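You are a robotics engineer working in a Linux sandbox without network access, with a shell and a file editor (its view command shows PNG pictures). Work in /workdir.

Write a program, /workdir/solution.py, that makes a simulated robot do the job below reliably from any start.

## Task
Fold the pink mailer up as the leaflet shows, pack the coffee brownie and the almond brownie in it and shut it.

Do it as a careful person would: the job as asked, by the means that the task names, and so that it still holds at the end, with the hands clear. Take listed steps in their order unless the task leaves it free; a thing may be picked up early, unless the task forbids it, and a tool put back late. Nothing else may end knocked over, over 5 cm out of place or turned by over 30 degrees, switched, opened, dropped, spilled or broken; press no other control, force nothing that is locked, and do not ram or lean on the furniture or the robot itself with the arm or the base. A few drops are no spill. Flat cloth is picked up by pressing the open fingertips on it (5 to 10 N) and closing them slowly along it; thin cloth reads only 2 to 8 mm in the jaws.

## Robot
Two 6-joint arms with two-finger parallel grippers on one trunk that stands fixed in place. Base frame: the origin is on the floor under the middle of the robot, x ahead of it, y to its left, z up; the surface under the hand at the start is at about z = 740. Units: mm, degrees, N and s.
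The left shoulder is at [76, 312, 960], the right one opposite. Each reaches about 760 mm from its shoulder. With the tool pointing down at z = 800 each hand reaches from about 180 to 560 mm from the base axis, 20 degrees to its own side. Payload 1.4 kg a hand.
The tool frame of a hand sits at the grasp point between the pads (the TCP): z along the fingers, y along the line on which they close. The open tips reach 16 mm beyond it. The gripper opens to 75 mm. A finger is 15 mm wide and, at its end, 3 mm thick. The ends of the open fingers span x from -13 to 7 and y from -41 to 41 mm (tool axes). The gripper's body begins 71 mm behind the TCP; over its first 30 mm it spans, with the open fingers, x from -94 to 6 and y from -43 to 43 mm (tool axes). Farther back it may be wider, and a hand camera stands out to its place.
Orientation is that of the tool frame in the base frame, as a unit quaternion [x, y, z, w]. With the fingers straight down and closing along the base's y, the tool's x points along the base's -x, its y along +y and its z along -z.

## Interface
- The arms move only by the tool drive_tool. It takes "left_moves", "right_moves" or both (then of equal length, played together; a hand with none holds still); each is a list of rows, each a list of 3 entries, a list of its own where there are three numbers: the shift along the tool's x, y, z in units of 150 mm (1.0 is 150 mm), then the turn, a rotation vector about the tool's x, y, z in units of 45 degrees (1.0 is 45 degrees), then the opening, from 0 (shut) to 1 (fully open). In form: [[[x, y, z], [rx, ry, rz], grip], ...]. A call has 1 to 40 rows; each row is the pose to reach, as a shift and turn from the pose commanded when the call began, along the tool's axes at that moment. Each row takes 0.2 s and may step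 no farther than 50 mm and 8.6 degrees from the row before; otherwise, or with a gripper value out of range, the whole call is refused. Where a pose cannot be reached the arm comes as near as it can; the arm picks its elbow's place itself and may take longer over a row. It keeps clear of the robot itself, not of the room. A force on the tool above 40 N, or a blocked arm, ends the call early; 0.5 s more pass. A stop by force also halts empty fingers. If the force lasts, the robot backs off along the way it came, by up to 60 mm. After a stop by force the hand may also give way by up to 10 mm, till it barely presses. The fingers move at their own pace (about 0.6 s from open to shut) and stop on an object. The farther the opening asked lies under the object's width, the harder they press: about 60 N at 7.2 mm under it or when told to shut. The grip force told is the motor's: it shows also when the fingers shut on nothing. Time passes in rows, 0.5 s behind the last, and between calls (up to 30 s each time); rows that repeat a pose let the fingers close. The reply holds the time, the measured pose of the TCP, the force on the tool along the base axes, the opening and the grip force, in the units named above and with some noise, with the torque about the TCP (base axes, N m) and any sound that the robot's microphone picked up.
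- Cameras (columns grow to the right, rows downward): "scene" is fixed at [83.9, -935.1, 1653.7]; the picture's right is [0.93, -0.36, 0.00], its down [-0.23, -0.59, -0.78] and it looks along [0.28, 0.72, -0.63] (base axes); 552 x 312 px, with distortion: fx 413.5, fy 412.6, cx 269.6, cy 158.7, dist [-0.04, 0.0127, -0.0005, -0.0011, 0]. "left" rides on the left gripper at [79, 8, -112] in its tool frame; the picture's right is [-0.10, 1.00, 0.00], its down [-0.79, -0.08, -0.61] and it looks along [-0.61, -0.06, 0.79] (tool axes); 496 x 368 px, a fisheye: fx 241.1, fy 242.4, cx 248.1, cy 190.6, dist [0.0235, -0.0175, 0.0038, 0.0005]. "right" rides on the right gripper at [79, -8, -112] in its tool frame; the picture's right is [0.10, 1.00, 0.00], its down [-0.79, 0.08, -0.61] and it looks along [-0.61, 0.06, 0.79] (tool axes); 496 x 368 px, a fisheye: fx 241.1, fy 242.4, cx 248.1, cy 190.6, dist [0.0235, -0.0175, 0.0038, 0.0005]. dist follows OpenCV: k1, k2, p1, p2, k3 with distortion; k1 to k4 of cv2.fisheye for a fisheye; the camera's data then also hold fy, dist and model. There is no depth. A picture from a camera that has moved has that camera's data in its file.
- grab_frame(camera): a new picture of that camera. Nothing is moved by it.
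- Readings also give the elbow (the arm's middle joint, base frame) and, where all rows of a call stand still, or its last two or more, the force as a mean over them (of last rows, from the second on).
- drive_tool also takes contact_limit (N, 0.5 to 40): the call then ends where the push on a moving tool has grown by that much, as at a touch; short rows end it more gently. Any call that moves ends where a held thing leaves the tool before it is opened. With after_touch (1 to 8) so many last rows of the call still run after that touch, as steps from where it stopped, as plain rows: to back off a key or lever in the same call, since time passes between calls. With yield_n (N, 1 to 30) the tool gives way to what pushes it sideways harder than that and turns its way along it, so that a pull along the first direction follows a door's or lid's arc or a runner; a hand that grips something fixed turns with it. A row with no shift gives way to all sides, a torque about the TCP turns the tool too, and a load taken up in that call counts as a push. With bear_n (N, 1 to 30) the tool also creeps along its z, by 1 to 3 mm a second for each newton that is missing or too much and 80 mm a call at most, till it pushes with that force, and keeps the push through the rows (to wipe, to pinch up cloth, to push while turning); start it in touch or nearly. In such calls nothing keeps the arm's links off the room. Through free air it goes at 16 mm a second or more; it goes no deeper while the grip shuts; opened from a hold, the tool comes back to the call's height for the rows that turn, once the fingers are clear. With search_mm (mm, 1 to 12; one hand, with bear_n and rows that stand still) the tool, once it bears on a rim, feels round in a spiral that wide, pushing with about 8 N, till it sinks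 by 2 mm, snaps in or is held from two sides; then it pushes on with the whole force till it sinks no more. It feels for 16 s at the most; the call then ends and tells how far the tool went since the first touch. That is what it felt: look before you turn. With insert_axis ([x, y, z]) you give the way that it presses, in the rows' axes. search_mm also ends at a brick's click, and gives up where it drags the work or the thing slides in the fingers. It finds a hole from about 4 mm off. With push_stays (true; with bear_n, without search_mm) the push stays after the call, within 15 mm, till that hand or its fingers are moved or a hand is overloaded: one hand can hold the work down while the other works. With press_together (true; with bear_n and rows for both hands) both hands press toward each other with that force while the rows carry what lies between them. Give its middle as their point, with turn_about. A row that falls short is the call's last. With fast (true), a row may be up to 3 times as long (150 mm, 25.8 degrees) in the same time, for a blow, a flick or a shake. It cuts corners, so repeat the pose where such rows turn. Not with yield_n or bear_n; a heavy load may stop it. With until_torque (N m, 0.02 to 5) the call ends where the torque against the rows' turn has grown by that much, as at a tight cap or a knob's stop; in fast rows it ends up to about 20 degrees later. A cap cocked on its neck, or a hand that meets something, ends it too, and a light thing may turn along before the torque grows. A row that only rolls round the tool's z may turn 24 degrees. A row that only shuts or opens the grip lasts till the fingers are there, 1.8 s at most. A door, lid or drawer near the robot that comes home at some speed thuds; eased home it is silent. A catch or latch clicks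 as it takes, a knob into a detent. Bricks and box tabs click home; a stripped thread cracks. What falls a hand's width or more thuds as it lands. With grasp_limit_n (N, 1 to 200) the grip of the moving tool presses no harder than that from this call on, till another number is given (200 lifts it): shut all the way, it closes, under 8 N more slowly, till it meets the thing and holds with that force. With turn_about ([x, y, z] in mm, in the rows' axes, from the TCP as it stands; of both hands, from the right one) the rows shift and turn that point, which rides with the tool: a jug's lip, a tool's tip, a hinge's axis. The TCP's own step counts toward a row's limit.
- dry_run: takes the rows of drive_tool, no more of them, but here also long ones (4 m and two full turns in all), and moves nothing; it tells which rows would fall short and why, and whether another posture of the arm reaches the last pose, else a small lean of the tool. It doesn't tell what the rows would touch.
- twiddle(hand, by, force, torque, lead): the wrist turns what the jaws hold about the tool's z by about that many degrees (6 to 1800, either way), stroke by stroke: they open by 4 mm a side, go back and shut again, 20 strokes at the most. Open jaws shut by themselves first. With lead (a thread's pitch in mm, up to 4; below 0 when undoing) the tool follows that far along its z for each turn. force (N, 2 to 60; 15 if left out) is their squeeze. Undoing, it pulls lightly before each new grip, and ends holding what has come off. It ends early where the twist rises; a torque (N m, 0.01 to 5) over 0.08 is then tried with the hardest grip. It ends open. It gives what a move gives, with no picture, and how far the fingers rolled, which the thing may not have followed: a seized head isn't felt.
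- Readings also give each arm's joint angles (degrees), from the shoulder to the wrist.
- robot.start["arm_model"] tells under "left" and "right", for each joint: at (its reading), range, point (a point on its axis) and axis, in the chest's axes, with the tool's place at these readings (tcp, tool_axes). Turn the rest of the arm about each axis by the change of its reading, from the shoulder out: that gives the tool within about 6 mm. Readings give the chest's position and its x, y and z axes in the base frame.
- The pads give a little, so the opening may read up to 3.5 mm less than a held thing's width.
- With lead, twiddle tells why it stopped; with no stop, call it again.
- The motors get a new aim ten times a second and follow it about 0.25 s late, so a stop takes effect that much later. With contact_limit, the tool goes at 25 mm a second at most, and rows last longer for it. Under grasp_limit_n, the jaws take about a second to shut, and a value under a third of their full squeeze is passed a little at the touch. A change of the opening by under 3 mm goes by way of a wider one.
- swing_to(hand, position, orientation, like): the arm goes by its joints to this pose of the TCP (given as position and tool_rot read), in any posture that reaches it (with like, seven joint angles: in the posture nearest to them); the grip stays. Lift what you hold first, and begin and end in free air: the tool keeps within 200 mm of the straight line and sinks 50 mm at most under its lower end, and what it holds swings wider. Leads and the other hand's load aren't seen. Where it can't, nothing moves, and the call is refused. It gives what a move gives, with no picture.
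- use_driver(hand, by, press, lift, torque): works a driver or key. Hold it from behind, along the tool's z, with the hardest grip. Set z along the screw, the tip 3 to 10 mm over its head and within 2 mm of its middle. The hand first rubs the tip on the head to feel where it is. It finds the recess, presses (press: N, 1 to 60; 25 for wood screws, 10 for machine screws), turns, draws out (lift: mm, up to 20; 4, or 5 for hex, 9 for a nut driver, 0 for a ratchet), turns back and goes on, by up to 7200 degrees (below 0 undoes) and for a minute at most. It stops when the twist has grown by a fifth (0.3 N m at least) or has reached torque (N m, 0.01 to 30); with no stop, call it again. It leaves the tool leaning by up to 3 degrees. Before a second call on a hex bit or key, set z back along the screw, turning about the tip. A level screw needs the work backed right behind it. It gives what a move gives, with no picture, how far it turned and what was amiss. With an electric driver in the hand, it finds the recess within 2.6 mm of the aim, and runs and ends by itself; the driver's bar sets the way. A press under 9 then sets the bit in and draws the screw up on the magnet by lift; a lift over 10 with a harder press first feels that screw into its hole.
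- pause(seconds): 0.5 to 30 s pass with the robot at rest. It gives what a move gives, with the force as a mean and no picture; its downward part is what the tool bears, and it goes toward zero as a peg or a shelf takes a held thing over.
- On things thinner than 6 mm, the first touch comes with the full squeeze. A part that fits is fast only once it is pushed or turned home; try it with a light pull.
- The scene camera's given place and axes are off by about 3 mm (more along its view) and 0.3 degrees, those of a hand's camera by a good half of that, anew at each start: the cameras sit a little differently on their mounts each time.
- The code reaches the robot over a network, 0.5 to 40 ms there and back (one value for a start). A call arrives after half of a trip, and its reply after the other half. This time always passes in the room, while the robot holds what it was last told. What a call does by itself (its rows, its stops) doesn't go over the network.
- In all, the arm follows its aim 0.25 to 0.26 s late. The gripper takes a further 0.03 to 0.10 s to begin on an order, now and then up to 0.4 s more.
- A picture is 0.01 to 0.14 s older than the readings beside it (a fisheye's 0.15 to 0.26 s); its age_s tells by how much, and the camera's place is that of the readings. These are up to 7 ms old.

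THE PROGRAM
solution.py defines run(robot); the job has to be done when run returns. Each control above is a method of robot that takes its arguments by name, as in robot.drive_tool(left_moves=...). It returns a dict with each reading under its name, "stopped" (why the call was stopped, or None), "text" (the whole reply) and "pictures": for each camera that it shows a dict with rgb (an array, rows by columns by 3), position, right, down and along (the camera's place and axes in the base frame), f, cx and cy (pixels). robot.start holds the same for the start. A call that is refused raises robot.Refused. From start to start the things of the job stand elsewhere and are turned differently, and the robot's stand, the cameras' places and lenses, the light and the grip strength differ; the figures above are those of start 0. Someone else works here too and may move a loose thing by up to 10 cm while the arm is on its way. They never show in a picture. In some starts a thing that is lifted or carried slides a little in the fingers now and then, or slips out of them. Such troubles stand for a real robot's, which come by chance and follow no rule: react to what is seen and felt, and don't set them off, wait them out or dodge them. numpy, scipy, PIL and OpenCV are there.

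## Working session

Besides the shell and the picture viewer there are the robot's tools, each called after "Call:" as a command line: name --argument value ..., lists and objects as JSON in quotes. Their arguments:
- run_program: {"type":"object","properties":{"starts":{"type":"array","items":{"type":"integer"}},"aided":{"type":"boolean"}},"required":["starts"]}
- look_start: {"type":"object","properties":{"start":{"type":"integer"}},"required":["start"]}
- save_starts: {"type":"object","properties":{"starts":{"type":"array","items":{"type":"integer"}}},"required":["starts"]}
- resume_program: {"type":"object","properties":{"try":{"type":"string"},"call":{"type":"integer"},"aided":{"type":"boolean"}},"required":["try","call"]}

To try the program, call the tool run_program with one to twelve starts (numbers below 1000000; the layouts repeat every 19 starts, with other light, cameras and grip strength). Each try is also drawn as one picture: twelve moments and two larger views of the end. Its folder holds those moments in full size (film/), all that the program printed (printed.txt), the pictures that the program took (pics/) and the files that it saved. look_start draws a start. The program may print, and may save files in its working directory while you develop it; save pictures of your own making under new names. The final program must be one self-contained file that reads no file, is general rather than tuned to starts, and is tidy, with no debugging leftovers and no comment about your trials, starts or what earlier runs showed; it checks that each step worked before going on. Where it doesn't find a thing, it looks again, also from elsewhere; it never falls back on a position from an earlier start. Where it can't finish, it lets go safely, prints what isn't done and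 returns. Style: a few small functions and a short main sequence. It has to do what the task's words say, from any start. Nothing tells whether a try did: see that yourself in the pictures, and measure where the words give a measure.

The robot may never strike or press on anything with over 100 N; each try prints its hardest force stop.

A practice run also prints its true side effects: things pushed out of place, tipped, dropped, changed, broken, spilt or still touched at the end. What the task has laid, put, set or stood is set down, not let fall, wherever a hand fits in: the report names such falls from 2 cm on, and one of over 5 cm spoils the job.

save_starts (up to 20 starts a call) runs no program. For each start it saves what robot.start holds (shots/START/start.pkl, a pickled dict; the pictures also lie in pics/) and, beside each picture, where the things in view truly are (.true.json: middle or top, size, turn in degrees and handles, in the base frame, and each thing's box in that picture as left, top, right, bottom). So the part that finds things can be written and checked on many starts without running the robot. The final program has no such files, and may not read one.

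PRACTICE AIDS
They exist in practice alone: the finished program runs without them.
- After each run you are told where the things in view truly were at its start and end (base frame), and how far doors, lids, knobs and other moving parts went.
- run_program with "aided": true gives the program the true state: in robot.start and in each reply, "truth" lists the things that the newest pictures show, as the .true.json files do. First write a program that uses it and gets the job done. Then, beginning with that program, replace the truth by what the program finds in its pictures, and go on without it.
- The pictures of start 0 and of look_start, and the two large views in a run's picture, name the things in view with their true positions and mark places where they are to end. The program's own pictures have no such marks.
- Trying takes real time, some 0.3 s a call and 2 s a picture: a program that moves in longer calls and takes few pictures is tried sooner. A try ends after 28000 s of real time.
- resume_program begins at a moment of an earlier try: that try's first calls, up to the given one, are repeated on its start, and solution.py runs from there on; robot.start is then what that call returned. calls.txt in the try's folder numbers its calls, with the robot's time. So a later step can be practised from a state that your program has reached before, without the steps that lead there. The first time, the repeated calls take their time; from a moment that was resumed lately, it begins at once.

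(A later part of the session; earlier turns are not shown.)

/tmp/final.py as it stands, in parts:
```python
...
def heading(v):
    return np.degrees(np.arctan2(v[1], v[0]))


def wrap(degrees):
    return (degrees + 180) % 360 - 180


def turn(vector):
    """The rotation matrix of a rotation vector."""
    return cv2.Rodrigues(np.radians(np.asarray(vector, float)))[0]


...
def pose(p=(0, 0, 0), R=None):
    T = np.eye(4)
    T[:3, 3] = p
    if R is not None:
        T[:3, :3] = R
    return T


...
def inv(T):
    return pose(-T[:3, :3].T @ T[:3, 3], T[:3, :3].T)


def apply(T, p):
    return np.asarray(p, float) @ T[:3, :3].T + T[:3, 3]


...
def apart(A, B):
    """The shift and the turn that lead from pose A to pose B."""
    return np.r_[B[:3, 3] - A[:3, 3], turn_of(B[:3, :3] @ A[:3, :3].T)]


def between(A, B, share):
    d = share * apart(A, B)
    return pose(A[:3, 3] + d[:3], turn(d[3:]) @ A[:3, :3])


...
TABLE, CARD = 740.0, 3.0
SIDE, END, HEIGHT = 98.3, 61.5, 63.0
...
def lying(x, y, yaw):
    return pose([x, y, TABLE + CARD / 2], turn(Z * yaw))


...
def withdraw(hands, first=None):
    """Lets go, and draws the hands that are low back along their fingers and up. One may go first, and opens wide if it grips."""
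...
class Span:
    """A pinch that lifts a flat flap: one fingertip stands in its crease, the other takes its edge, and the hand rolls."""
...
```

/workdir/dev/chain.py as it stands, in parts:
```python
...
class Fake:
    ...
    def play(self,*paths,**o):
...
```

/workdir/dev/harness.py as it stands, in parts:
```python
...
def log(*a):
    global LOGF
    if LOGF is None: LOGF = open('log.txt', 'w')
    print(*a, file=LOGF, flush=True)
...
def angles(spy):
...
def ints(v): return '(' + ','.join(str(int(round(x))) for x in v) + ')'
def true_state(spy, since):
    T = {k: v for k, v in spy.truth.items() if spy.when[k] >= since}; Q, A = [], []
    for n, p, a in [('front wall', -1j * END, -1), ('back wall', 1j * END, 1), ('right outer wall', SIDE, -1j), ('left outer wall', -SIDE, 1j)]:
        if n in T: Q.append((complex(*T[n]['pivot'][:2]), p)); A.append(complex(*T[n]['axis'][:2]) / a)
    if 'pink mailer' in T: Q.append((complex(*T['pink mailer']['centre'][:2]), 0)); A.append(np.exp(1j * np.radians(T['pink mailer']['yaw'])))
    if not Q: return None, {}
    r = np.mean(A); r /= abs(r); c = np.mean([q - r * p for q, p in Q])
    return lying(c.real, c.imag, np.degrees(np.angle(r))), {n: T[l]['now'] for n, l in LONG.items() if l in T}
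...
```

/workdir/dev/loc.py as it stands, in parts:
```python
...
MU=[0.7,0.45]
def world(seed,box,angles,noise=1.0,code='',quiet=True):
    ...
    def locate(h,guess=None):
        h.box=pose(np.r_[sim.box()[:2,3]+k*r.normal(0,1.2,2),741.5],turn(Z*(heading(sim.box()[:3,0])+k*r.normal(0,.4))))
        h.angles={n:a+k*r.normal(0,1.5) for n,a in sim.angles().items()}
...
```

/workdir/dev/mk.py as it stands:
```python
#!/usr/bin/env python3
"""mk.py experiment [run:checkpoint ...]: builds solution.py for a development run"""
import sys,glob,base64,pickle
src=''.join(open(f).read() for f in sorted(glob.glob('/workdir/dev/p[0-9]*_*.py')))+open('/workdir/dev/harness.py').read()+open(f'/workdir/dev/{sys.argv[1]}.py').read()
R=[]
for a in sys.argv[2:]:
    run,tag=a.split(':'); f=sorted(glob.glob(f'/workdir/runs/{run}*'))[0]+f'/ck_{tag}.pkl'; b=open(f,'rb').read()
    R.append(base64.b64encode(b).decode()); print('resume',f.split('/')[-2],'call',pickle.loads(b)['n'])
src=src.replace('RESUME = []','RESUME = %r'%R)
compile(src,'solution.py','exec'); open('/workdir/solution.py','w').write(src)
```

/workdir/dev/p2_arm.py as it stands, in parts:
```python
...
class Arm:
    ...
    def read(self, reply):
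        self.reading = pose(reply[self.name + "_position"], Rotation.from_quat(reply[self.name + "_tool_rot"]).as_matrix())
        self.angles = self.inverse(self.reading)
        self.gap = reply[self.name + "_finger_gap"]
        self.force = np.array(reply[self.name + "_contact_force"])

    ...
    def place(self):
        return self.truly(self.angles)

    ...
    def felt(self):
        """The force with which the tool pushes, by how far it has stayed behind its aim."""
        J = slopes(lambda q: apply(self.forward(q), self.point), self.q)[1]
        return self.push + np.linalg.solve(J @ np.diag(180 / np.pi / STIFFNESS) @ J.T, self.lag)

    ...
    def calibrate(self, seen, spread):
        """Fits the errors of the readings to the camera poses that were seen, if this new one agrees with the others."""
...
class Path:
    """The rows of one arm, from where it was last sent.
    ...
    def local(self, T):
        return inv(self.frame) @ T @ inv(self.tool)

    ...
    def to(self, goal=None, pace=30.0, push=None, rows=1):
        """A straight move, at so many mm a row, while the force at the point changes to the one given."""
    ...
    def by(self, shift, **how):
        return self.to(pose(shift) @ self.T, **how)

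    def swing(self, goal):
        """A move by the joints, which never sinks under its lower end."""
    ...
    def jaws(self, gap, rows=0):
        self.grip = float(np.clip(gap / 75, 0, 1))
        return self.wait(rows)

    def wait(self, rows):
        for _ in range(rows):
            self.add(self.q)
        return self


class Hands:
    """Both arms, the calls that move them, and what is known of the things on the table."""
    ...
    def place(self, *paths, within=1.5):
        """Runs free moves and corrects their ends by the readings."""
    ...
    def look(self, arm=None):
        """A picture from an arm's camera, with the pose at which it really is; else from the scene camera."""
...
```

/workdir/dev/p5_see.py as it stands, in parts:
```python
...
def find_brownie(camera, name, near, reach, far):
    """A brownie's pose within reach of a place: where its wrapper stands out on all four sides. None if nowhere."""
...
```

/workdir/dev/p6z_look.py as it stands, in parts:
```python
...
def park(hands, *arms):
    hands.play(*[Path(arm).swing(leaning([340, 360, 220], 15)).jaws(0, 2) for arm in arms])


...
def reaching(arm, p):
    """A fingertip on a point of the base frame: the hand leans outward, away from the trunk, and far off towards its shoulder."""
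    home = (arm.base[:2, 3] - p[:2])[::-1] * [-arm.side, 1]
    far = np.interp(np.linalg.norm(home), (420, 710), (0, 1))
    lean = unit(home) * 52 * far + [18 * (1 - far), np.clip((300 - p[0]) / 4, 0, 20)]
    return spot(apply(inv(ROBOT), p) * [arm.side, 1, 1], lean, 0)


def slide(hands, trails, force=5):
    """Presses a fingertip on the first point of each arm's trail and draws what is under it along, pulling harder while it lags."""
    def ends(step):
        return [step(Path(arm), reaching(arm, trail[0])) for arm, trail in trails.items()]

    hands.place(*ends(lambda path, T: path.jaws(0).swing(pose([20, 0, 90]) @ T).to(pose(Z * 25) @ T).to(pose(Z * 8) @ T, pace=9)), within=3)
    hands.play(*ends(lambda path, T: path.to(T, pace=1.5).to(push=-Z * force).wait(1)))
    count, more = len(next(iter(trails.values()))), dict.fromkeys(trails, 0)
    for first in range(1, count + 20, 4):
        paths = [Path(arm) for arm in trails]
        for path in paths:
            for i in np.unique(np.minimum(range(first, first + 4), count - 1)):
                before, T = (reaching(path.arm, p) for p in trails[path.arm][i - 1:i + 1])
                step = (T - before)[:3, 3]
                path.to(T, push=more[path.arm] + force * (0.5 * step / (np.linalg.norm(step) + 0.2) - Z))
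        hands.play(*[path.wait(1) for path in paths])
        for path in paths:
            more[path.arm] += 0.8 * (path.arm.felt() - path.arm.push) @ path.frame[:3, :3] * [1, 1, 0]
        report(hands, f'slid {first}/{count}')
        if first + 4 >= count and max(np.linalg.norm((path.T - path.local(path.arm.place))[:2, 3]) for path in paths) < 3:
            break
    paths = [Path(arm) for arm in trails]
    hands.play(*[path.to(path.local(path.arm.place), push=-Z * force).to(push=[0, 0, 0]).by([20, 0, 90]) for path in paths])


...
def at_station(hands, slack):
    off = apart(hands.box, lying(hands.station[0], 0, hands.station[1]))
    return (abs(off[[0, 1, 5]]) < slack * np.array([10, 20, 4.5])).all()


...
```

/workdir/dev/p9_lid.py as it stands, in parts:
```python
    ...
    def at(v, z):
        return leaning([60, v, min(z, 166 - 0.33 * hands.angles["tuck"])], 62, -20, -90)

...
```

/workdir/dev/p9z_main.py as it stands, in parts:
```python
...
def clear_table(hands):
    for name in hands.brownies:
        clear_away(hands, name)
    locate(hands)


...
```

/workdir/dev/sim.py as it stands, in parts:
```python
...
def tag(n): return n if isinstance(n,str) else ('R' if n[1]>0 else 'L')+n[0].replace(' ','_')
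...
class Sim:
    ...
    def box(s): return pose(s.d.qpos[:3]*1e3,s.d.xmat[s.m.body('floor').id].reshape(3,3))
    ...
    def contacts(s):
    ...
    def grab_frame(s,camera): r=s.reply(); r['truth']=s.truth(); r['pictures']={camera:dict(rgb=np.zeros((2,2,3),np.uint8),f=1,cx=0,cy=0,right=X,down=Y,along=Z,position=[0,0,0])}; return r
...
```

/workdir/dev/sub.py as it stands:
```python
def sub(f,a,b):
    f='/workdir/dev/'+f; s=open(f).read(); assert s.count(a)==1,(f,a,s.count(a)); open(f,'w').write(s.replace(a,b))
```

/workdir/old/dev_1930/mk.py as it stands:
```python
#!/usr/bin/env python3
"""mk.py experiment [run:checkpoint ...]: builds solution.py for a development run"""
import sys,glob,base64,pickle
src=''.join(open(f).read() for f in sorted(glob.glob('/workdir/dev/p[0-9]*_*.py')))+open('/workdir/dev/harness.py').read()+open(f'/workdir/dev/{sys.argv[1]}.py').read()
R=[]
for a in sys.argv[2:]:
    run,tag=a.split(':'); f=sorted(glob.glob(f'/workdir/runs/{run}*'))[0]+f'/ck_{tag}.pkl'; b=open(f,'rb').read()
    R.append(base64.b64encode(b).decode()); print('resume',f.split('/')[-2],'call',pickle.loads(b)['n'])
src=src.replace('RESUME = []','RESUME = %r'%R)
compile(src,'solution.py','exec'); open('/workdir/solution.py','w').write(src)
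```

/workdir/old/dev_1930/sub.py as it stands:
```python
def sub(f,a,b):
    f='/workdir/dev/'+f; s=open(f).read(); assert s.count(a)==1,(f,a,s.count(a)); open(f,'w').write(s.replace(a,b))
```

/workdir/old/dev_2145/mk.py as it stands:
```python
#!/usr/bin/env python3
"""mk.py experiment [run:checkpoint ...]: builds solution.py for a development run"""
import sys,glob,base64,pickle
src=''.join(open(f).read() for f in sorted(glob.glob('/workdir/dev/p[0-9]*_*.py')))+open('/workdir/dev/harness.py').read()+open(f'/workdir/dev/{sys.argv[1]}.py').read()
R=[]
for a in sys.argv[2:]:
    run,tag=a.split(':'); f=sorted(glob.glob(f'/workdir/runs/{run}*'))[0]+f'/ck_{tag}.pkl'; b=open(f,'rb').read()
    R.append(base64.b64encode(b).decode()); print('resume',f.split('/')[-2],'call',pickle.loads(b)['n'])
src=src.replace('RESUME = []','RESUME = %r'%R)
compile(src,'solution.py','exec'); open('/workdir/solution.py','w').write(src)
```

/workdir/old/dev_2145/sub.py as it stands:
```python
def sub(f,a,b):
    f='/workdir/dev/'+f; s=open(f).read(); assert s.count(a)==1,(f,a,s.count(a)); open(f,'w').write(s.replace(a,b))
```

```bash
cd /workdir/dev; grep -l "loosen_front\|Span" t*.py e*.py; sed -n '150,200p' sim.py; cat loc.py; cat t32.py | head -40
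```

```text
e10.py
e13.py
e14.py
    def pause(s,seconds): s.run(seconds); return s.reply()
    def truth(s):
        B=s.box(); A=s.angles(); out=[dict(name='pink mailer',centre=B[:3,3].round().tolist(),yaw=round(heading(B[:3,0]),1),tilt=round(np.degrees(np.arccos(min(1,B[2,2])))))]
        for n in HINGES:
            T=B@folded(n,A); o=np.array(PANELS[n][3]); out.append(dict(name='pink mailer '+NAME[n],now=A[n],centre=apply(T,np.r_[(o.min(0)+o.max(0))/2,0]).tolist(),pivot=apply(T,np.r_[PANELS[n][1],0]).tolist(),axis=(T[:3,:3]@PANELS[n][2]).tolist()))
        for i,n in enumerate(('coffee brownie','almond brownie')):
            b=s.d.body(f'b{i}'); out.append(dict(name=n,centre=(b.xpos*1e3).tolist(),yaw=heading(b.xmat.reshape(3,3)[:,0]),tilt=np.degrees(np.arccos(min(1,b.xmat[8])))))
        return out
    def grab_frame(s,camera): r=s.reply(); r['truth']=s.truth(); r['pictures']={camera:dict(rgb=np.zeros((2,2,3),np.uint8),f=1,cx=0,cy=0,right=X,down=Y,along=Z,position=[0,0,0])}; return r
    def snap(s,label=''): s.film.append((label,s.d.qpos.copy()))
    def render(s,qpos=None,eye=(500,-420,380),at=(0,0,45),size=(330,250),span=430,frame=None):
        d=mujoco.MjData(s.m); d.qpos[:]=s.d.qpos if qpos is None else qpos; mujoco.mj_kinematics(s.m,d)
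        B=frame if frame is not None else pose(d.qpos[:3]*1e3,turn(Z*heading(d.xmat[s.m.body('floor').id].reshape(3,3)[:,0]))); e,a=apply(B,eye),apply(B,at); z=unit(a-e); x=unit(np.cross(z,Z)); y=np.cross(z,x); w,h=size
        u,v=np.meshgrid(np.arange(w)-w/2,np.arange(h)-h/2); V=z*(np.linalg.norm(a-e)*w/span)+u[...,None]*x+v[...,None]*y; V=(V/np.linalg.norm(V,axis=2,keepdims=True)).reshape(-1,3)
        g=np.zeros(len(V),np.int32); D=np.zeros(len(V)); N=np.zeros(len(V)*3); groups=s.m.geom_group.copy()
        for i in range(s.m.ngeom):
            if s.m.geom(i).name.endswith(('trunk','upper','fore')): s.m.geom_group[i]=3
        mujoco.mj_multiRay(s.m,d,e/1e3,V.ravel(),np.array([1,1,1,0,0,0],np.uint8),1,-1,g,D,N,len(V),10); s.m.geom_group[:]=groups
        def colour(n): return (215,225,230) if n=='table' else (120,190,120) if n[:2]=='l_' else (220,150,100) if n[:2]=='r_' else (90,200,240) if 'ear' in n or 'wing' in n else (80,110,150) if 'brownie' in n else (230,150,230) if 'inner' in n or 'tuck' in n else (170,150,250)
        C=np.array([colour(s.m.geom(i).name+'  ') if s.m.geom(i).name!='table' else (215,225,230) for i in range(s.m.ngeom)]+[(255,255,255)],float)
        im=(C[g]*(0.6+0.4*abs(N.reshape(-1,3)@unit(B[:3,:3]@[.45,-.25,.85])))[:,None]).reshape(h,w,3); g=g.reshape(h,w); im[1:][g[1:]!=g[:-1]]*=.55; im[:,1:][g[:,1:]!=g[:,:-1]]*=.55
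        return im.astype(np.uint8)
    def sheet(s,frames=None,cols=4,out='/workdir/v/m.png',**view):
        ims=[]
        for label,q in frames or s.film: im=s.render(q,**view); cv2.putText(im,label[:40],(3,13),0,0.45,(0,0,0),1); ims.append(im)
        mont(ims,1,cols,out)
"""helpers to run solution pieces on my own model"""
import sys,glob,time; sys.path.insert(0,'/workdir/dev')
from sim import *
def program():
    G={}; exec(compile(''.join(open(f).read() for f in sorted(glob.glob('/workdir/dev/p[0-9]*_*.py')))+open('/workdir/dev/spheres.py').read()+open('/workdir/dev/harness.py').read(),'prog','exec'),G); G['STEP']=False; return G
def setup(sim,G=None,quiet=False,park=True):
    G=G or program(); G['log']=(lambda *a:None) if quiet else print; hands=G['begin'](sim); hands.box=pose(np.r_[sim.box()[:2,3],741.5],turn(Z*heading(sim.box()[:3,0])))
    def report(hands,tag,cam=None):
        sim.snap(tag)
        if quiet: return
        hands.robot.note(dict(truth=sim.truth())); B=inv(hands.box)
        print(f'{tag}:',short(sim.angles()),*[f'| {a.name[0]} off{(B[:3,:3]@(apply(a.place,a.point)-apply(a.aim,a.point))).round().astype(int)} g{a.gap:.0f}' for a in hands.both if a.place[2,3]<860 and a.push[2]>-17],'||',' '.join(w for w in sim.said().split() if not(w[1]=='_' and '>floor' in w)))
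    G['report']=report; G['checkpoint']=lambda *a: None
    if park: hands.place(*[G['Path'](a).jaws(0).swing(G['spot']([330,380,170])) for a in hands.both],within=9)
    return G,hands
import multiprocessing as mp
def short(A,least=3):
    return ' '.join(f'{tag(n).replace("_ear","E").replace("front","F").replace("back","B")}={A[n]:.0f}' for n in HINGES if abs(A[n])>least)
def limits(G,hands,sim):
    """watches commanded rows for joint limits, the trunk and the other arm"""
    worst=sim.worst=dict(limit=99,told=999,trunk=999); row=G['Arm'].row
    def watched(a,q,*r):
        T=row(a,q,*r); a.told=a.inverse(T); a.k=getattr(a,'k',0)+1
        worst['limit']=min(worst['limit'],(q-LOW).min(),(HIGH-q).min(),q[2]-21)
        if a.k%3==0:
            A=a.balls(a.told,a.grip*75)[7:]; worst['trunk']=min(worst['trunk'],(np.linalg.norm(np.maximum(0,abs(A[:,:3]-[10,0,820])-[150,445,35]),axis=1)-A[:,3]).min())
        a.trail=getattr(a,'trail',[])+[(a.told,a.grip)]
        return T
    G['Arm'].row=watched; play=G['Hands'].play
    def played(h,*p,**o):
        for a in h.both: a.trail=[(getattr(a,'told',a.q),a.grip)]
        r=play(h,*p,**o); n=max(len(a.trail) for a in h.both)
        for i in list(range(1,n,2))+[n-1]: worst['told']=min(worst['told'],G['clearance'](*[a.balls(a.trail[min(i,len(a.trail)-1)][0],a.trail[min(i,len(a.trail)-1)][1]*75) for a in h.both]))
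        pass
        return r
    G['Hands'].play=played
MU=[0.7,0.45]
def world(seed,box,angles,noise=1.0,code='',quiet=True):
    r=np.random.default_rng(seed+1000); k=noise if seed else 0
    A={n:(lambda a:a+(r.normal(0,1.5)*k if 5<abs(a)<88 else 0))(angles.get(n,angles.get(n[0],0))) for n in HINGES}
    sim=Sim(np.array(box)+k*r.normal(0,[5,5,1.5]),A,seed,k,mu=MU[0]+0.15*k*r.uniform(-1,1),mucard=MU[1]+0.25*MU[1]*k*r.uniform(-1,1),stiff=1+0.1*k*r.uniform(-1,1))
    G=program(); exec(code,G); G,hands=setup(sim,G,quiet); limits(G,hands,sim)
    def locate(h,guess=None):
        h.box=pose(np.r_[sim.box()[:2,3]+k*r.normal(0,1.2,2),741.5],turn(Z*(heading(sim.box()[:3,0])+k*r.normal(0,.4))))
        h.angles={n:a+k*r.normal(0,1.5) for n,a in sim.angles().items()}
    G['locate']=locate; locate(hands); sim.touch={}; sim.t0=sim.d.time; sim.b0=sim.box(); G['sim']=sim
    return sim,G,hands
def summary(sim,hide=()):
    T={}
    for(a,b),F in sim.touch.items():
        if a[1]=='_' and F>1: k=a.rstrip('+-0123')+'>'+b; T[k]=max(T.get(k,0),F)
    D=inv(sim.b0)@sim.box()
    return f"{short(sim.angles())} | moved {D[0,3]:.0f},{D[1,3]:.0f},{heading(D[:3,0]):.0f} {'LOCK'*sum(sim.locked.values())} {'STOP'*getattr(sim,'stops',0)} t{sim.d.time-sim.t0:.0f} "+' '.join(f'{k}{v:.0f}' for k,v in sim.worst.items() if v<dict(limit=1,told=25,trunk=35)[k])+' | '+' '.join(f'{k}:{F:.0f}' for k,F in T.items() if k not in hide)
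def _one(a):
    seed,box,angles,noise,code,hide=a; sim,G,hands=world(seed,box,angles,noise,code)
    try: G['step'](hands)
    except G['NotDone'] as e: return f'{seed}: NOTDONE {e} '+summary(sim,hide)
    return f'{seed}: '+getattr(sim,'note','')+summary(sim,hide)
def trials(code,box,angles,seeds=range(6),noise=1.0,hide=()):
    with mp.Pool(2) as p:
        for line in p.imap(_one,[(s,box,angles,noise,code,hide) for s in seeds]): print(line[:260])
def show(code,box,angles,seed=0,noise=1.0,**view):
    sim,G,hands=world(seed,box,angles,noise,code,quiet=False); G['STEP']=True
    try: G['step'](hands)
    except G['NotDone'] as e: print('NOTDONE',e)
    print(summary(sim)); sim.sheet(**view); return sim
def trace(sim,every=2,least=0.3,skip=()):
    """prints contacts as they change"""
    run=sim.run; st=dict(n=0,last=None)
    def traced(seconds,*a,**k):
        r=run(seconds,*a,**k); st['n']+=1; C={k:v for k,v in sim.contacts()[0].items() if v[0]>least and not any(k[0].startswith(x) for x in skip)}; keys=frozenset((a.rstrip('0123'),b) for a,b in C)
        if keys!=st['last'] or(keys and st['n']%every==0): print(f'  t{sim.d.time-sim.t0:.1f}',short(sim.angles()),'|',' '.join(f"{a}>{b}:{F:.1f}@{p[0]:.0f},{p[1]:.0f},{p[2]:.0f}" for(a,b),(F,p) in C.items()))
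        st['last']=keys; return r
    sim.run=traced
from loc import *
import sys
def go(h,boxes):
    code=f'''
def step(hands):
    push_back(hands, hands.right, 140, {h})
'''
    print(h)
    with mp.Pool(2) as p:
        import loc
        for l in p.imap(loc._one,[(i+1,b,{'back':46,'lid':-3},1.0,code,('r_finger>back','r_finger>Rback_ear')) for i,b in enumerate(boxes)]): print('  ',l[:200],flush=True)
if __name__=='__main__':
    for h in eval(sys.argv[1]): go(h,[(378,0,-90),(408,0,-97)])
```

```bash
cd /workdir/dev; cat > t36.py <<'E'
from loc import *
import sys,loc
def one(a):
    seed,mu,roll,dv,dz,code=a; loc.MU[0]=mu
    sim,G,hands=world(0,(432,0,-91),{'back':67,'lid':-3,'inner':13},0,code)
    out=[]
    def report(h,tag,cam=None):
        a=h.right; B=inv(h.box); d=G['apart'](a.aim,a.place); C=sim.contacts()[0]
        out.append(f"{tag[:4]} off{(B[:3,:3]@(apply(a.place,a.point)-apply(a.aim,a.point))).round().astype(int)} r{(B[:3,:3]@d[3:])[0]:.1f} g{a.gap:.0f} "+' '.join(f"{x[8]}{y[:2]}{F:.0f}@{p[1]:.0f}" for(x,y),(F,p) in C.items() if x[0]=='r' and F>.4))
    G['report']=report
    hands.box=hands.box@G['hinge']([0,-93,0],X*roll)@pose([0,dv,dz])
    try: G['loosen_front'](hands,hands.right)
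    except G['NotDone'] as e: out.append(str(e))
    return f"mu{mu} roll{roll} dv{dv} dz{dz}: F={sim.angles()['front']:.0f} | "+' | '.join(o for o in out if o[:4]!='open')
def go(code,cases):
    with mp.Pool(2) as p:
        for l in p.imap(one,[(0,*c,code) for c in cases]): print(l,flush=True)
if __name__=='__main__':
    go('',[(mu,r,dv,dz) for mu in(.5,.9) for r,dv,dz in((0,0,0),(2,0,0),(-2,0,0),(0,-3,0),(0,3,0),(0,0,3))])
E
time python3 t36.py
```

```text
mu0.5 roll0 dv0 dz0: F=0 | sque off[-1 -4  1] r-1.1 g56 +fr14@-124 -fr31@-69 | roll off[-1 -2  4] r-0.5 g55 +fr13@-108 -fr16@-66
mu0.5 roll2 dv0 dz0: F=1 | sque off[-1 -5  0] r-1.7 g56 +fr15@-124 -fr31@-69 | roll off[-1 -4  3] r-0.8 g55 +fr12@-109 -fr15@-67
mu0.5 roll-2 dv0 dz0: F=0 | sque off[-1 -3  2] r-0.6 g55 +fr12@-124 -fr32@-69 | roll off[-1 -3  1] r-0.4 g53 -fr17@-67
mu0.5 roll0 dv-3 dz0: F=1 | sque off[-1 -1  1] r-0.6 g56 +fr14@-124 -fr30@-69 | roll off[-1  0  4] r0.1 g55 +fr13@-108 -fr16@-66
mu0.5 roll0 dv3 dz0: F=0 | sque off[-2 -5  0] r-2.1 g54 +fr2@-123 -fr20@-66 | roll off[-2 -4  0] r-0.7 g53 -fr16@-64
mu0.5 roll0 dv0 dz3: F=0 | sque off[ 1 -4 -2] r-1.1 g55 +fr10@-124 -fr29@-69 | roll off[ 1 -2  1] r-0.3 g55 +fr12@-108 -fr15@-67
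mu0.9 roll0 dv0 dz0: F=0 | sque off[-1 -1  1] r-0.4 g62 -fl15@-61 +fr21@-124 -fr11@-62 | roll off[-1 -1  4] r-0.2 g55 +fr14@-108 -fr16@-66
mu0.9 roll2 dv0 dz0: F=0 | sque off[-2 -5  0] r-1.7 g58 +fr21@-124 -fr30@-66 | roll off[-1 -5  3] r-1.0 g55 +fr15@-108 -fr15@-66
mu0.9 roll-2 dv0 dz0: F=0 | sque off[-1  0  2] r-0.1 g62 -fl21@-60 +fr21@-124 -fr6@-62 | roll off[-1 -1  5] r0.1 g55 +fr13@-107 -fr17@-66
mu0.9 roll0 dv-3 dz0: F=0 | sque off[-1  1  1] r0.0 g62 -fl14@-61 +fr21@-124 -fr12@-62 | roll off[-1  0  4] r0.2 g55 +fr15@-108 -fr17@-66
mu0.9 roll0 dv3 dz0: F=0 | sque off[-2 -5  0] r-2.0 g54 +fr7@-122 -fr16@-65 | roll off[-2 -4  0] r-0.7 g53 -fr16@-63
mu0.9 roll0 dv0 dz3: F=0 | sque off[ 0 -2 -2] r-0.7 g62 -fl13@-61 +fr21@-124 -fr12@-62 | roll off[ 1 -3  1] r-0.4 g55 +fr13@-108 -fr15@-66
real	0m37.498s
user	1m9.307s
sys	0m0.222s
```

```bash
cd /workdir/dev; cat > e27.py <<'E'
def truth_box(hands, cam='scene'):
    spy = hands.robot; spy.grab_frame(camera=cam); spy.shots[-1]['pose'] = None
    return true_state(spy, spy.n)
def follow(hands, cam='scene'):
    B, A = truth_box(hands, cam)
    if B is not None: hands.box = B @ hands.rel
    return A
def slide2(hands, trails, force, gap, ahead):
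    def ends(step):
        return [step(Path(arm), reaching(arm, trail[0])) for arm, trail in trails.items()]
    hands.place(*ends(lambda path, T: path.jaws(gap).swing(pose([20, 0, 50]) @ T).to(pose(Z * 25) @ T).to(pose(Z * 8) @ T, pace=9)), within=3)
    hands.play(*ends(lambda path, T: path.to(T, pace=1.5).to(push=-Z * force).wait(1)))
    count, more = len(next(iter(trails.values()))), dict.fromkeys(trails, 0)
    for first in range(1, count + 8, 4):
        paths = [Path(arm) for arm in trails]
        for path in paths:
            for i in np.unique(np.minimum(range(first, first + 4), count - 1)):
                before, T = (reaching(path.arm, p) for p in trails[path.arm][i - 1:i + 1])
                step = (T - before)[:3, 3]
                path.to(T, push=more[path.arm] + force * (ahead * step / (np.linalg.norm(step) + 0.2) - Z))
        hands.play(*[path.wait(1) for path in paths])
        for path in paths:
            more[path.arm] += 0.8 * (path.arm.felt() - path.arm.push) @ path.frame[:3, :3] * [1, 1, 0]
        if first == 5 or first == 1 and count < 6: report(hands, f'slid {first}/{count}')
        if first + 4 >= count and max(np.linalg.norm((path.T - path.local(path.arm.place))[:2, 3]) for path in paths) < 3:
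            break
    paths = [Path(arm) for arm in trails]
    hands.play(*[path.to(path.local(path.arm.place), push=-Z * force).to(push=[0, 0, 0]).by([20, 0, 50]) for path in paths])
def stroke(hands, name, angle, force, step=9, gap=0, ahead=0.5):
    a = hands.box; goal = lying(hands.station[0], 0, heading(a[:, 0]) + angle)
    count = int((np.linalg.norm(apart(a, goal)[:2]) + 2 * abs(angle)) / step) + 3
    poses = [between(a, goal, s) for s in np.linspace(0, 1, count)]
    across = a[:3, :3].T @ turn(Z * -angle / 2) @ Y * 112
    try: slide2(hands, {arm: [apply(T, Z * CARD - across * arm.side) for T in poses] for arm in hands.both}, force, gap, ahead)
    except Bumped: withdraw(hands)
    follow(hands); log(f'STROKE {name} {angle} eff {apart(a, hands.box)[5] / angle:.2f} left {ints(apart(goal, hands.box)[:2])}')
def state(hands, arm):
    B = inv(hands.box); d = apart(arm.aim, arm.place)
    return f"o{ints(B[:3, :3] @ (apply(arm.place, arm.point) - apply(arm.aim, arm.point)))}r{(B[:3, :3] @ d[3:])[0]:.1f}g{arm.gap:.1f}"
def trial(hands, name, roll=-2, side=0, more=0, first=9, shift=0, top=10):
    arm = hands.right; s = Span(hands, arm, (60, -END), Y, 0, 60, 22); inside = 4.5 + more; out = []; a = hands.box
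    hands.place(s.path(72).jaws(72).swing(s.at(roll, inside, 40)).to(s.at(roll, inside, 6)))
    hands.play(s.path(72).to(s.at(roll, inside, 1), pace=1.2).to(push=-Z * first).wait(1)); out.append(state(hands, arm))
    hands.play(s.path(72).to(s.at(roll, inside + shift, 1), push=Y * side - Z * first).jaws(61, 3), grasp_limit_n=20); out.append(state(hands, arm))
    hands.play(s.path(72).to(push=Y * side - Z * 18).jaws(54, 4), grasp_limit_n=20); out.append(state(hands, arm))
    hands.play(s.path(60).to(s.at(top, -1.5, 1), push=-Z * 17, pace=6).wait(1)); out.append(state(hands, arm))
    B, A = truth_box(hands, 'right')
    hands.play(s.path(60).to(s.at(0, -1.5, 1), pace=6).jaws(72, 3).to(push=[0, 0, 0]).by(Z * 30, pace=12))
    if B is not None: hands.box = B @ hands.rel
    log(f'TRIAL {name} F={A.get("front", -99):.1f} dv={(inv(a) @ hands.box)[1, 3]:.1f}', *out)
plain_set = Hands.play
def spy_play(self, *paths, **o):
    if sys._getframe(1).f_code.co_name == 'pick' and o:
        f = sys._getframe(1).f_locals; find_brownie(self.look(f['arm']), f['name'], f['found'][:, 3], 130, self.far); log('   ^ low look')
    return plain_set(self, *paths, **o)
spy_play.__code__ = spy_play.__code__.replace(co_name='play')
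Hands.play = spy_play
slide.__defaults__ = (10,)
def experiment(hands):
    calibrate(hands); clear_table(hands)
    hands.rel = inv(true_state(hands.robot, hands.robot.n - 3)[0]) @ hands.box
    hands.station = min(hands.far - 318, 432), -90
    for i in range(5):
        miss = wrap(-90 - heading(hands.box[:, 0]))
        if at_station(hands, 2): break
        a = hands.box; x = hands.station
        hands.station = (a[0, 3] - 20 if abs(miss) > 62 else x[0]), 0
        stroke(hands, 'bring10', np.clip(miss * 1.2 + 0.1, -55, 55), 10); hands.station = x
    for name, how in dict(f5=dict(force=5), f10=dict(force=10), f16=dict(force=16), f10fast=dict(force=10, step=20), f10open=dict(force=10, gap=30), f2=dict(force=2.5)).items():
        stroke(hands, name, -24, **how); stroke(hands, name, max(12, -90 - heading(hands.box[:, 0]) + 6), **how)
    locate(hands); hands.rel = inv(true_state(hands.robot, hands.robot.n - 3)[0]) @ hands.box
    park(hands, hands.left)
    for k in range(2):
        for name, how in dict(base={}, r0=dict(roll=-0.3), r4=dict(roll=-3.7), p3=dict(side=3), sh=dict(shift=5.5, side=1.5), in2=dict(more=2.5), f4=dict(first=4.5), f4p=dict(first=4.5, side=2, shift=3)).items():
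            try: trial(hands, name, **how)
            except Bumped: withdraw(hands); follow(hands)
E
python3 mk.py e27; cat > t37.py <<'E'
from loc import *
sim,G,hands=world(0,(400,0,-91),{},0,open('/workdir/dev/e27.py').read(),quiet=False)
hands.rel=np.eye(4); hands.station=400,-90
G['stroke'](hands,'a',-24,10,20); G['stroke'](hands,'a',24,10,gap=30); G['park'](hands,hands.left); G['trial'](hands,'x',side=2,shift=3)
E
time python3 t37.py
```

```text
  #7 STOPPED stopped: the force on the tool passed its limit at 40 N @ played:2<slide2:13<stroke:5
STROKE a -24 eff 0.19 left (4,0)
slid 5/8:  | l off[-3 -1  0] g30 | r off[ 0 -1  0] g30 || r_finger+0>Router:7.5@114,3,1 r_finger-0>Router:2.0@114,36,1 l_finger+0>Louter:10.4@-116,-9,1
STROKE a 24 eff 0.26 left (2,1)
TRIAL x F=12.8 dv=-0.4 o(-1,0,0)r0.0g72.0 o(-1,-2,1)r-0.2g62.0 o(-1,-5,1)r-1.1g59.4 o(-1,-4,2)r-0.6g54.7
real	0m25.179s
user	0m25.121s
sys	0m0.122s
```

```bash
cd /workdir/dev; sed -i 's/def stroke(hands, name, angle, force, step=9, gap=0, ahead=0.5):/def stroke(hands, name, angle, force, step=9, gap=0, ahead=0.5, radius=112):/; s/+ 2 \* abs(angle)) \/ step) + 3/+ radius \/ 56 * abs(angle)) \/ step) + 3/; s/across = a\[:3, :3\].T @ turn(Z \* -angle \/ 2) @ Y \* 112/across = a[:3, :3].T @ turn(Z * -angle \/ 2) @ Y * 112 if radius == 112 else -X * radius/' e27.py; cat > t37.py <<'E'
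from loc import *
import loc
def one(a):
    how,x=a
    sim,G,hands=world(0,(400,0,-80),{},0,open('/workdir/dev/e27.py').read(),quiet=True); L=[]
    G['log']=lambda *a:L.append(' '.join(map(str,a)))
    hands.rel=np.eye(4); hands.station=x,-90
    G['stroke'](hands,'a',**how); return f'{how} {x} {L}'
with mp.Pool(2) as p:
    for l in p.imap(one,[(dict(angle=-24,force=5),400),(dict(angle=-24,force=10),400),(dict(angle=-24,force=2.5),400),(dict(angle=-24,force=5,radius=205),400),(dict(angle=-24,force=10,radius=205),400),(dict(angle=.1,force=5),350),(dict(angle=.1,force=10),350),(dict(angle=-24,force=5,step=4),400)]): print(l)
E
time python3 t37.py
```

```text
{'angle': -24, 'force': 5} 400 ['STROKE a -24 eff 0.32 left (1,0)']
{'angle': -24, 'force': 10} 400 ['  #7 STOPPED stopped: the force on the tool passed its limit at 40 N @ played:2<slide2:13<stroke:5', 'STROKE a -24 eff 0.13 left (0,0)']
{'angle': -24, 'force': 2.5} 400 ['STROKE a -24 eff 0.22 left (3,0)']
{'angle': -24, 'force': 5, 'radius': 205} 400 ['STROKE a -24 eff 0.56 left (4,0)']
{'angle': -24, 'force': 10, 'radius': 205} 400 ['STROKE a -24 eff 0.66 left (0,-1)']
{'angle': 0.1, 'force': 5} 350 ['STROKE a 0.1 eff -2.99 left (23,0)']
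{'angle': 0.1, 'force': 10} 350 ['  #8 STOPPED stopped: the force on the tool passed its limit at 40 N @ played:2<slide2:13<stroke:5', 'STROKE a 0.1 eff 2.17 left (26,0)']
{'angle': -24, 'force': 5, 'step': 4} 400 ['STROKE a -24 eff 0.31 left (1,0)']
real	0m48.778s
user	1m25.260s
sys	0m0.171s
```

```bash
cd /workdir/dev; python3 - <<'E'
from sub import sub
sub('e27.py',"dict(f5=dict(force=5), f10=dict(force=10), f16=dict(force=16), f10fast=dict(force=10, step=20), f10open=dict(force=10, gap=30), f2=dict(force=2.5))","dict(f5=dict(force=5), f9=dict(force=9), r5=dict(force=5, radius=205), r9=dict(force=9, radius=205), f7fast=dict(force=7, step=20), f7open=dict(force=7, gap=30))")
sub('e27.py',"np.clip(miss * 1.2 + 0.1, -55, 55), 10)","np.clip(miss * 1.3 + 0.1, -60, 60), 8)")
sub('e27.py',"slide.__defaults__ = (10,)\n","")
E
python3 mk.py e27
```

```text
(no output)
```

Call:
run_program --starts '[39,43,42,49,24,30,13,6,38,48,25,46]' --aided true

```text
start 39: the program ran to its end; ended at 739 s after 379 calls; force stops 0; side effects: none; picture: runs/055_start39/film.png
truly, at the start (base frame, mm): pink mailer middle [492.0, 25.0, 741.0], turned 150.0 degrees; coffee brownie middle [476.0, 356.0, 750.0], turned -124.0 degrees; pink mailer inside top [490.0, 22.0, 743.0], turned 150.0 degrees; almond brownie middle [454.0, -319.0, 750.0], turned -42.0 degrees; pink mailer right lid wing middle [304.0, -80.0, 741.0], turned to 0.0 degrees (shut 90.0, open 0.0); pink mailer lid middle [400.0, -134.0, 741.0], turned to -0.0 degrees (shut 90.0, open 0.0); pink mailer right back ear middle [340.0, 7.0, 741.0], turned to 0.0 degrees (shut 90.0, open 0.0); pink mailer tuck flap middle [356.0, -211.0, 741.0], turned to -0.0 degrees (shut 90.0, open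 0.0); pink mailer back wall middle [445.0, -55.0, 741.0], turned to -0.0 degrees (shut 90.0, open 0.0); pink mailer right outer wall middle [379.0, 90.0, 741.0], turned to 0.0 degrees (shut 90.0, open 0.0); pink mailer left lid wing middle [495.0, -190.0, 741.0], turned to 0.0 degrees (shut 90.0, open 0.0); pink mailer right wall top middle [349.0, 108.0, 741.0], turned to 0.0 degrees (shut 90.0, open 0.0); pink mailer right inner wall middle [319.0, 125.0, 741.0], turned to 0.0 degrees (shut 90.0, open 0.0); pink mailer left back ear middle [552.0, -115.0, 741.0], turned to 0.0 degrees (shut 90.0, open 0.0); pink mailer right front ear middle [432.0, 166.0, 741.0], turned to -0.0 degrees (shut 90.0, open 0.0); pink mailer left outer wall middle [605.0, -39.0, 741.0], turned to 0.0 degrees (shut 90.0, open 0.0)
truly, at the end (base frame, mm): pink mailer middle [458.0, 0.0, 742.0], turned -97.0 degrees; coffee brownie middle [385.0, 439.0, 750.0], turned 180.0 degrees; pink mailer inside top [462.0, 0.0, 743.0], turned -97.0 degrees; almond brownie middle [374.0, -448.0, 750.0], turned 0.0 degrees; pink mailer front wall middle [366.0, 11.0, 742.0], turned to 0.0 degrees (shut 90.0, open 0.0); pink mailer right front ear middle [352.0, -111.0, 742.0], turned to 0.3 degrees (shut 90.0, open 0.0); pink mailer right outer wall middle [442.0, -129.0, 742.0], turned to 0.1 degrees (shut 90.0, open 0.0); pink mailer right wall top middle [438.0, -164.0, 742.0], turned to 0.2 degrees (shut 90.0, open 0.0); pink mailer right inner wall middle [434.0, -198.0, 742.0], turned to 0.1 degrees (shut 90.0, open 0.0); pink mailer left front ear middle [381.0, 132.0, 742.0], turned to 0.3 degrees (shut 90.0, open 0.0); pink mailer right back ear middle [534.0, -132.0, 742.0], turned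 to 0.1 degrees (shut 90.0, open 0.0); pink mailer back wall middle [550.0, -11.0, 742.0], turned to -0.0 degrees (shut 90.0, open 0.0); pink mailer left outer wall middle [473.0, 129.0, 742.0], turned to 0.1 degrees (shut 90.0, open 0.0); pink mailer left wall top middle [477.0, 164.0, 742.0], turned to 0.1 degrees (shut 90.0, open 0.0); pink mailer left back ear middle [563.0, 111.0, 742.0], turned to 0.2 degrees (shut 90.0, open 0.0); pink mailer left inner wall middle [481.0, 198.0, 742.0], turned to 0.1 degrees (shut 90.0, open 0.0)
truly, parts that move: pink mailer right lid wing turns from 90 (shut) to 0 (open) degrees: 0 at the start, 0 to 0.4 on the way, 0.3 at the end; pink mailer lid turns from 90 (shut) to 0 (open) degrees: -0 at the start, -0 to 0.1 on the way, 0 at the end; pink mailer right back ear turns from 90 (shut) to 0 (open) degrees: 0 at the start, 0 to 0.3 on the way, 0.1 at the end; pink mailer tuck flap turns from 90 (shut) to 0 (open) degrees: -0 at the start, -0 to -0 on the way, 0 at the end; pink mailer back wall turns from 90 (shut) to 0 (open) degrees: -0 at the start, -0.1 to -0 on the way, -0 at the end; pink mailer right outer wall turns from 90 (shut) to 0 (open) degrees: 0 at the start, -0.1 to 0.3 on the way, 0.1 at the end; pink mailer left lid wing turns from 90 (shut) to 0 (open) degrees: 0 at the start, 0 to 0.6 on the way, 0.6 at the end; pink mailer right wall top turns from 90 (shut) to 0 (open) degrees: 0 at the start, -0.1 to 0.5 on the way, 0.2 at the end

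start 43: the program ran to its end; ended at 753 s after 414 calls; force stops 0; side effects: none; picture: runs/055_start43/film.png
truly, at the start (base frame, mm): pink mailer middle [449.0, 18.0, 741.0], turned 162.0 degrees; coffee brownie middle [590.0, 251.0, 750.0], turned -153.0 degrees; pink mailer inside top [448.0, 15.0, 743.0], turned 162.0 degrees; almond brownie middle [445.0, -410.0, 750.0], turned 100.0 degrees; pink mailer lid middle [391.0, -157.0, 741.0], turned to -0.0 degrees (shut 90.0, open 0.0); pink mailer tuck flap middle [364.0, -240.0, 741.0], turned to -0.0 degrees (shut 90.0, open 0.0); pink mailer right lid wing middle [286.0, -123.0, 741.0], turned to 0.0 degrees (shut 90.0, open 0.0); pink mailer left lid wing middle [496.0, -192.0, 741.0], turned to 0.0 degrees (shut 90.0, open 0.0); pink mailer back wall middle [420.0, -70.0, 741.0], turned to -0.0 degrees (shut 90.0, open 0.0); pink mailer right back ear middle [304.0, -30.0, 741.0], turned to 0.0 degrees (shut 90.0, open 0.0); pink mailer left back ear middle [537.0, -107.0, 741.0], turned to 0.0 degrees (shut 90.0, open 0.0); pink mailer right outer wall middle [326.0, 59.0, 741.0], turned to -0.0 degrees (shut 90.0, open 0.0); pink mailer left outer wall middle [573.0, -23.0, 741.0], turned to 0.0 degrees (shut 90.0, open 0.0); pink mailer right wall top middle [293.0, 70.0, 741.0], turned to 0.0 degrees (shut 90.0, open 0.0); pink mailer left wall top middle [606.0, -34.0, 741.0], turned to 0.0 degrees (shut 90.0, open 0.0); pink mailer right inner wall middle [260.0, 81.0, 741.0], turned to -0.0 degrees (shut 90.0, open 0.0)
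truly, at the end (base frame, mm): pink mailer middle [444.0, -3.0, 742.0], turned -96.0 degrees; coffee brownie middle [383.0, 449.0, 750.0], turned 179.0 degrees; pink mailer inside top [448.0, -4.0, 743.0], turned -96.0 degrees; pink mailer front wall middle [352.0, 6.0, 742.0], turned to 0.0 degrees (shut 90.0, open 0.0); pink mailer right front ear middle [340.0, -116.0, 742.0], turned to 0.4 degrees (shut 90.0, open 0.0); pink mailer right outer wall middle [431.0, -132.0, 742.0], turned to 0.1 degrees (shut 90.0, open 0.0); pink mailer right wall top middle [427.0, -167.0, 742.0], turned to 0.1 degrees (shut 90.0, open 0.0); pink mailer right inner wall middle [424.0, -201.0, 742.0], turned to 0.2 degrees (shut 90.0, open 0.0); pink mailer left front ear middle [365.0, 128.0, 742.0], turned to 0.2 degrees (shut 90.0, open 0.0); pink mailer right back ear middle [523.0, -134.0, 742.0], turned to 0.2 degrees (shut 90.0, open 0.0); pink mailer back wall middle [536.0, -13.0, 742.0], turned to -0.0 degrees (shut 90.0, open 0.0); pink mailer left outer wall middle [457.0, 126.0, 742.0], turned to 0.0 degrees (shut 90.0, open 0.0); pink mailer left wall top middle [460.0, 161.0, 742.0], turned to 0.2 degrees (shut 90.0, open 0.0); pink mailer left back ear middle [547.0, 109.0, 742.0], turned to 0.2 degrees (shut 90.0, open 0.0); pink mailer left inner wall middle [464.0, 195.0, 742.0], turned to 0.0 degrees (shut 90.0, open 0.0); pink mailer right lid wing middle [617.0, -132.0, 742.0], turned to 0.3 degrees (shut 90.0, open 0.0)
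truly, parts that move: pink mailer lid turns from 90 (shut) to 0 (open) degrees: -0 at the start, -0 to 0.1 on the way, 0 at the end; pink mailer tuck flap turns from 90 (shut) to 0 (open) degrees: -0 at the start, -0 to -0 on the way, -0 at the end; pink mailer right lid wing turns from 90 (shut) to 0 (open) degrees: 0 at the start, 0 to 0.4 on the way, 0.3 at the end; pink mailer left lid wing turns from 90 (shut) to 0 (open) degrees: 0 at the start, 0 to 0.3 on the way, 0.3 at the end; pink mailer back wall turns from 90 (shut) to 0 (open) degrees: -0 at the start, -0.2 to -0 on the way, -0 at the end; pink mailer right back ear turns from 90 (shut) to 0 (open) degrees: 0 at the start, 0 to 0.4 on the way, 0.2 at the end; pink mailer left back ear turns from 90 (shut) to 0 (open) degrees: 0 at the start, 0 to 0.3 on the way, 0.2 at the end; pink mailer right outer wall turns from 90 (shut) to 0 (open) degrees: -0 at the start, -0.1 to 0.4 on the way, 0.1 at the end

start 42: the program ran to its end; ended at 687 s after 371 calls; force stops 0; side effects: none; picture: runs/055_start42/film.png
truly, at the start (base frame, mm): pink mailer middle [408.0, -47.0, 741.0], turned -69.0 degrees; coffee brownie middle [520.0, 332.0, 750.0], turned -178.0 degrees; pink mailer inside top [412.0, -46.0, 743.0], turned -69.0 degrees; almond brownie middle [397.0, -311.0, 750.0], turned -173.0 degrees; pink mailer right front ear middle [366.0, -194.0, 741.0], turned to -0.0 degrees (shut 90.0, open 0.0); pink mailer front wall middle [321.0, -80.0, 741.0], turned to 0.0 degrees (shut 90.0, open 0.0); pink mailer right outer wall middle [454.0, -169.0, 741.0], turned to 0.0 degrees (shut 90.0, open 0.0); pink mailer right wall top middle [467.0, -201.0, 741.0], turned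 to 0.0 degrees (shut 90.0, open 0.0); pink mailer left wall top middle [349.0, 107.0, 741.0], turned to 0.0 degrees (shut 90.0, open 0.0); pink mailer left inner wall middle [337.0, 139.0, 741.0], turned to 0.0 degrees (shut 90.0, open 0.0); pink mailer left outer wall middle [361.0, 74.0, 741.0], turned to 0.0 degrees (shut 90.0, open 0.0); pink mailer left front ear middle [278.0, 35.0, 741.0], turned to -0.0 degrees (shut 90.0, open 0.0); pink mailer right inner wall middle [479.0, -233.0, 741.0], turned to 0.0 degrees (shut 90.0, open 0.0); pink mailer right back ear middle [537.0, -129.0, 741.0], turned to 0.0 degrees (shut 90.0, open 0.0); pink mailer left back ear middle [450.0, 100.0, 741.0], turned to 0.0 degrees (shut 90.0, open 0.0); pink mailer back wall middle [495.0, -14.0, 741.0], turned to -0.0 degrees (shut 90.0, open 0.0)
truly, at the end (base frame, mm): pink mailer middle [417.0, 1.0, 742.0], turned -93.0 degrees; coffee brownie middle [387.0, 443.0, 750.0], turned 179.0 degrees; pink mailer inside top [421.0, 0.0, 743.0], turned -93.0 degrees; almond brownie middle [377.0, -442.0, 750.0], turned 179.0 degrees; pink mailer front wall middle [325.0, 6.0, 742.0], turned to 0.0 degrees (shut 90.0, open 0.0); pink mailer right front ear middle [319.0, -116.0, 742.0], turned to 0.4 degrees (shut 90.0, open 0.0); pink mailer right outer wall middle [410.0, -129.0, 742.0], turned to 0.1 degrees (shut 90.0, open 0.0); pink mailer right wall top middle [408.0, -164.0, 742.0], turned to 0.3 degrees (shut 90.0, open 0.0); pink mailer right inner wall middle [406.0, -198.0, 742.0], turned to 0.1 degrees (shut 90.0, open 0.0); pink mailer left front ear middle [333.0, 128.0, 742.0], turned to 0.2 degrees (shut 90.0, open 0.0); pink mailer back wall middle [510.0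, -5.0, 742.0], turned to -0.0 degrees (shut 90.0, open 0.0); pink mailer right back ear middle [502.0, -127.0, 742.0], turned to 0.2 degrees (shut 90.0, open 0.0); pink mailer left outer wall middle [425.0, 130.0, 742.0], turned to 0.0 degrees (shut 90.0, open 0.0); pink mailer left wall top middle [427.0, 165.0, 742.0], turned to 0.2 degrees (shut 90.0, open 0.0); pink mailer left back ear middle [516.0, 118.0, 742.0], turned to 0.2 degrees (shut 90.0, open 0.0); pink mailer left inner wall middle [428.0, 199.0, 742.0], turned to 0.1 degrees (shut 90.0, open 0.0)
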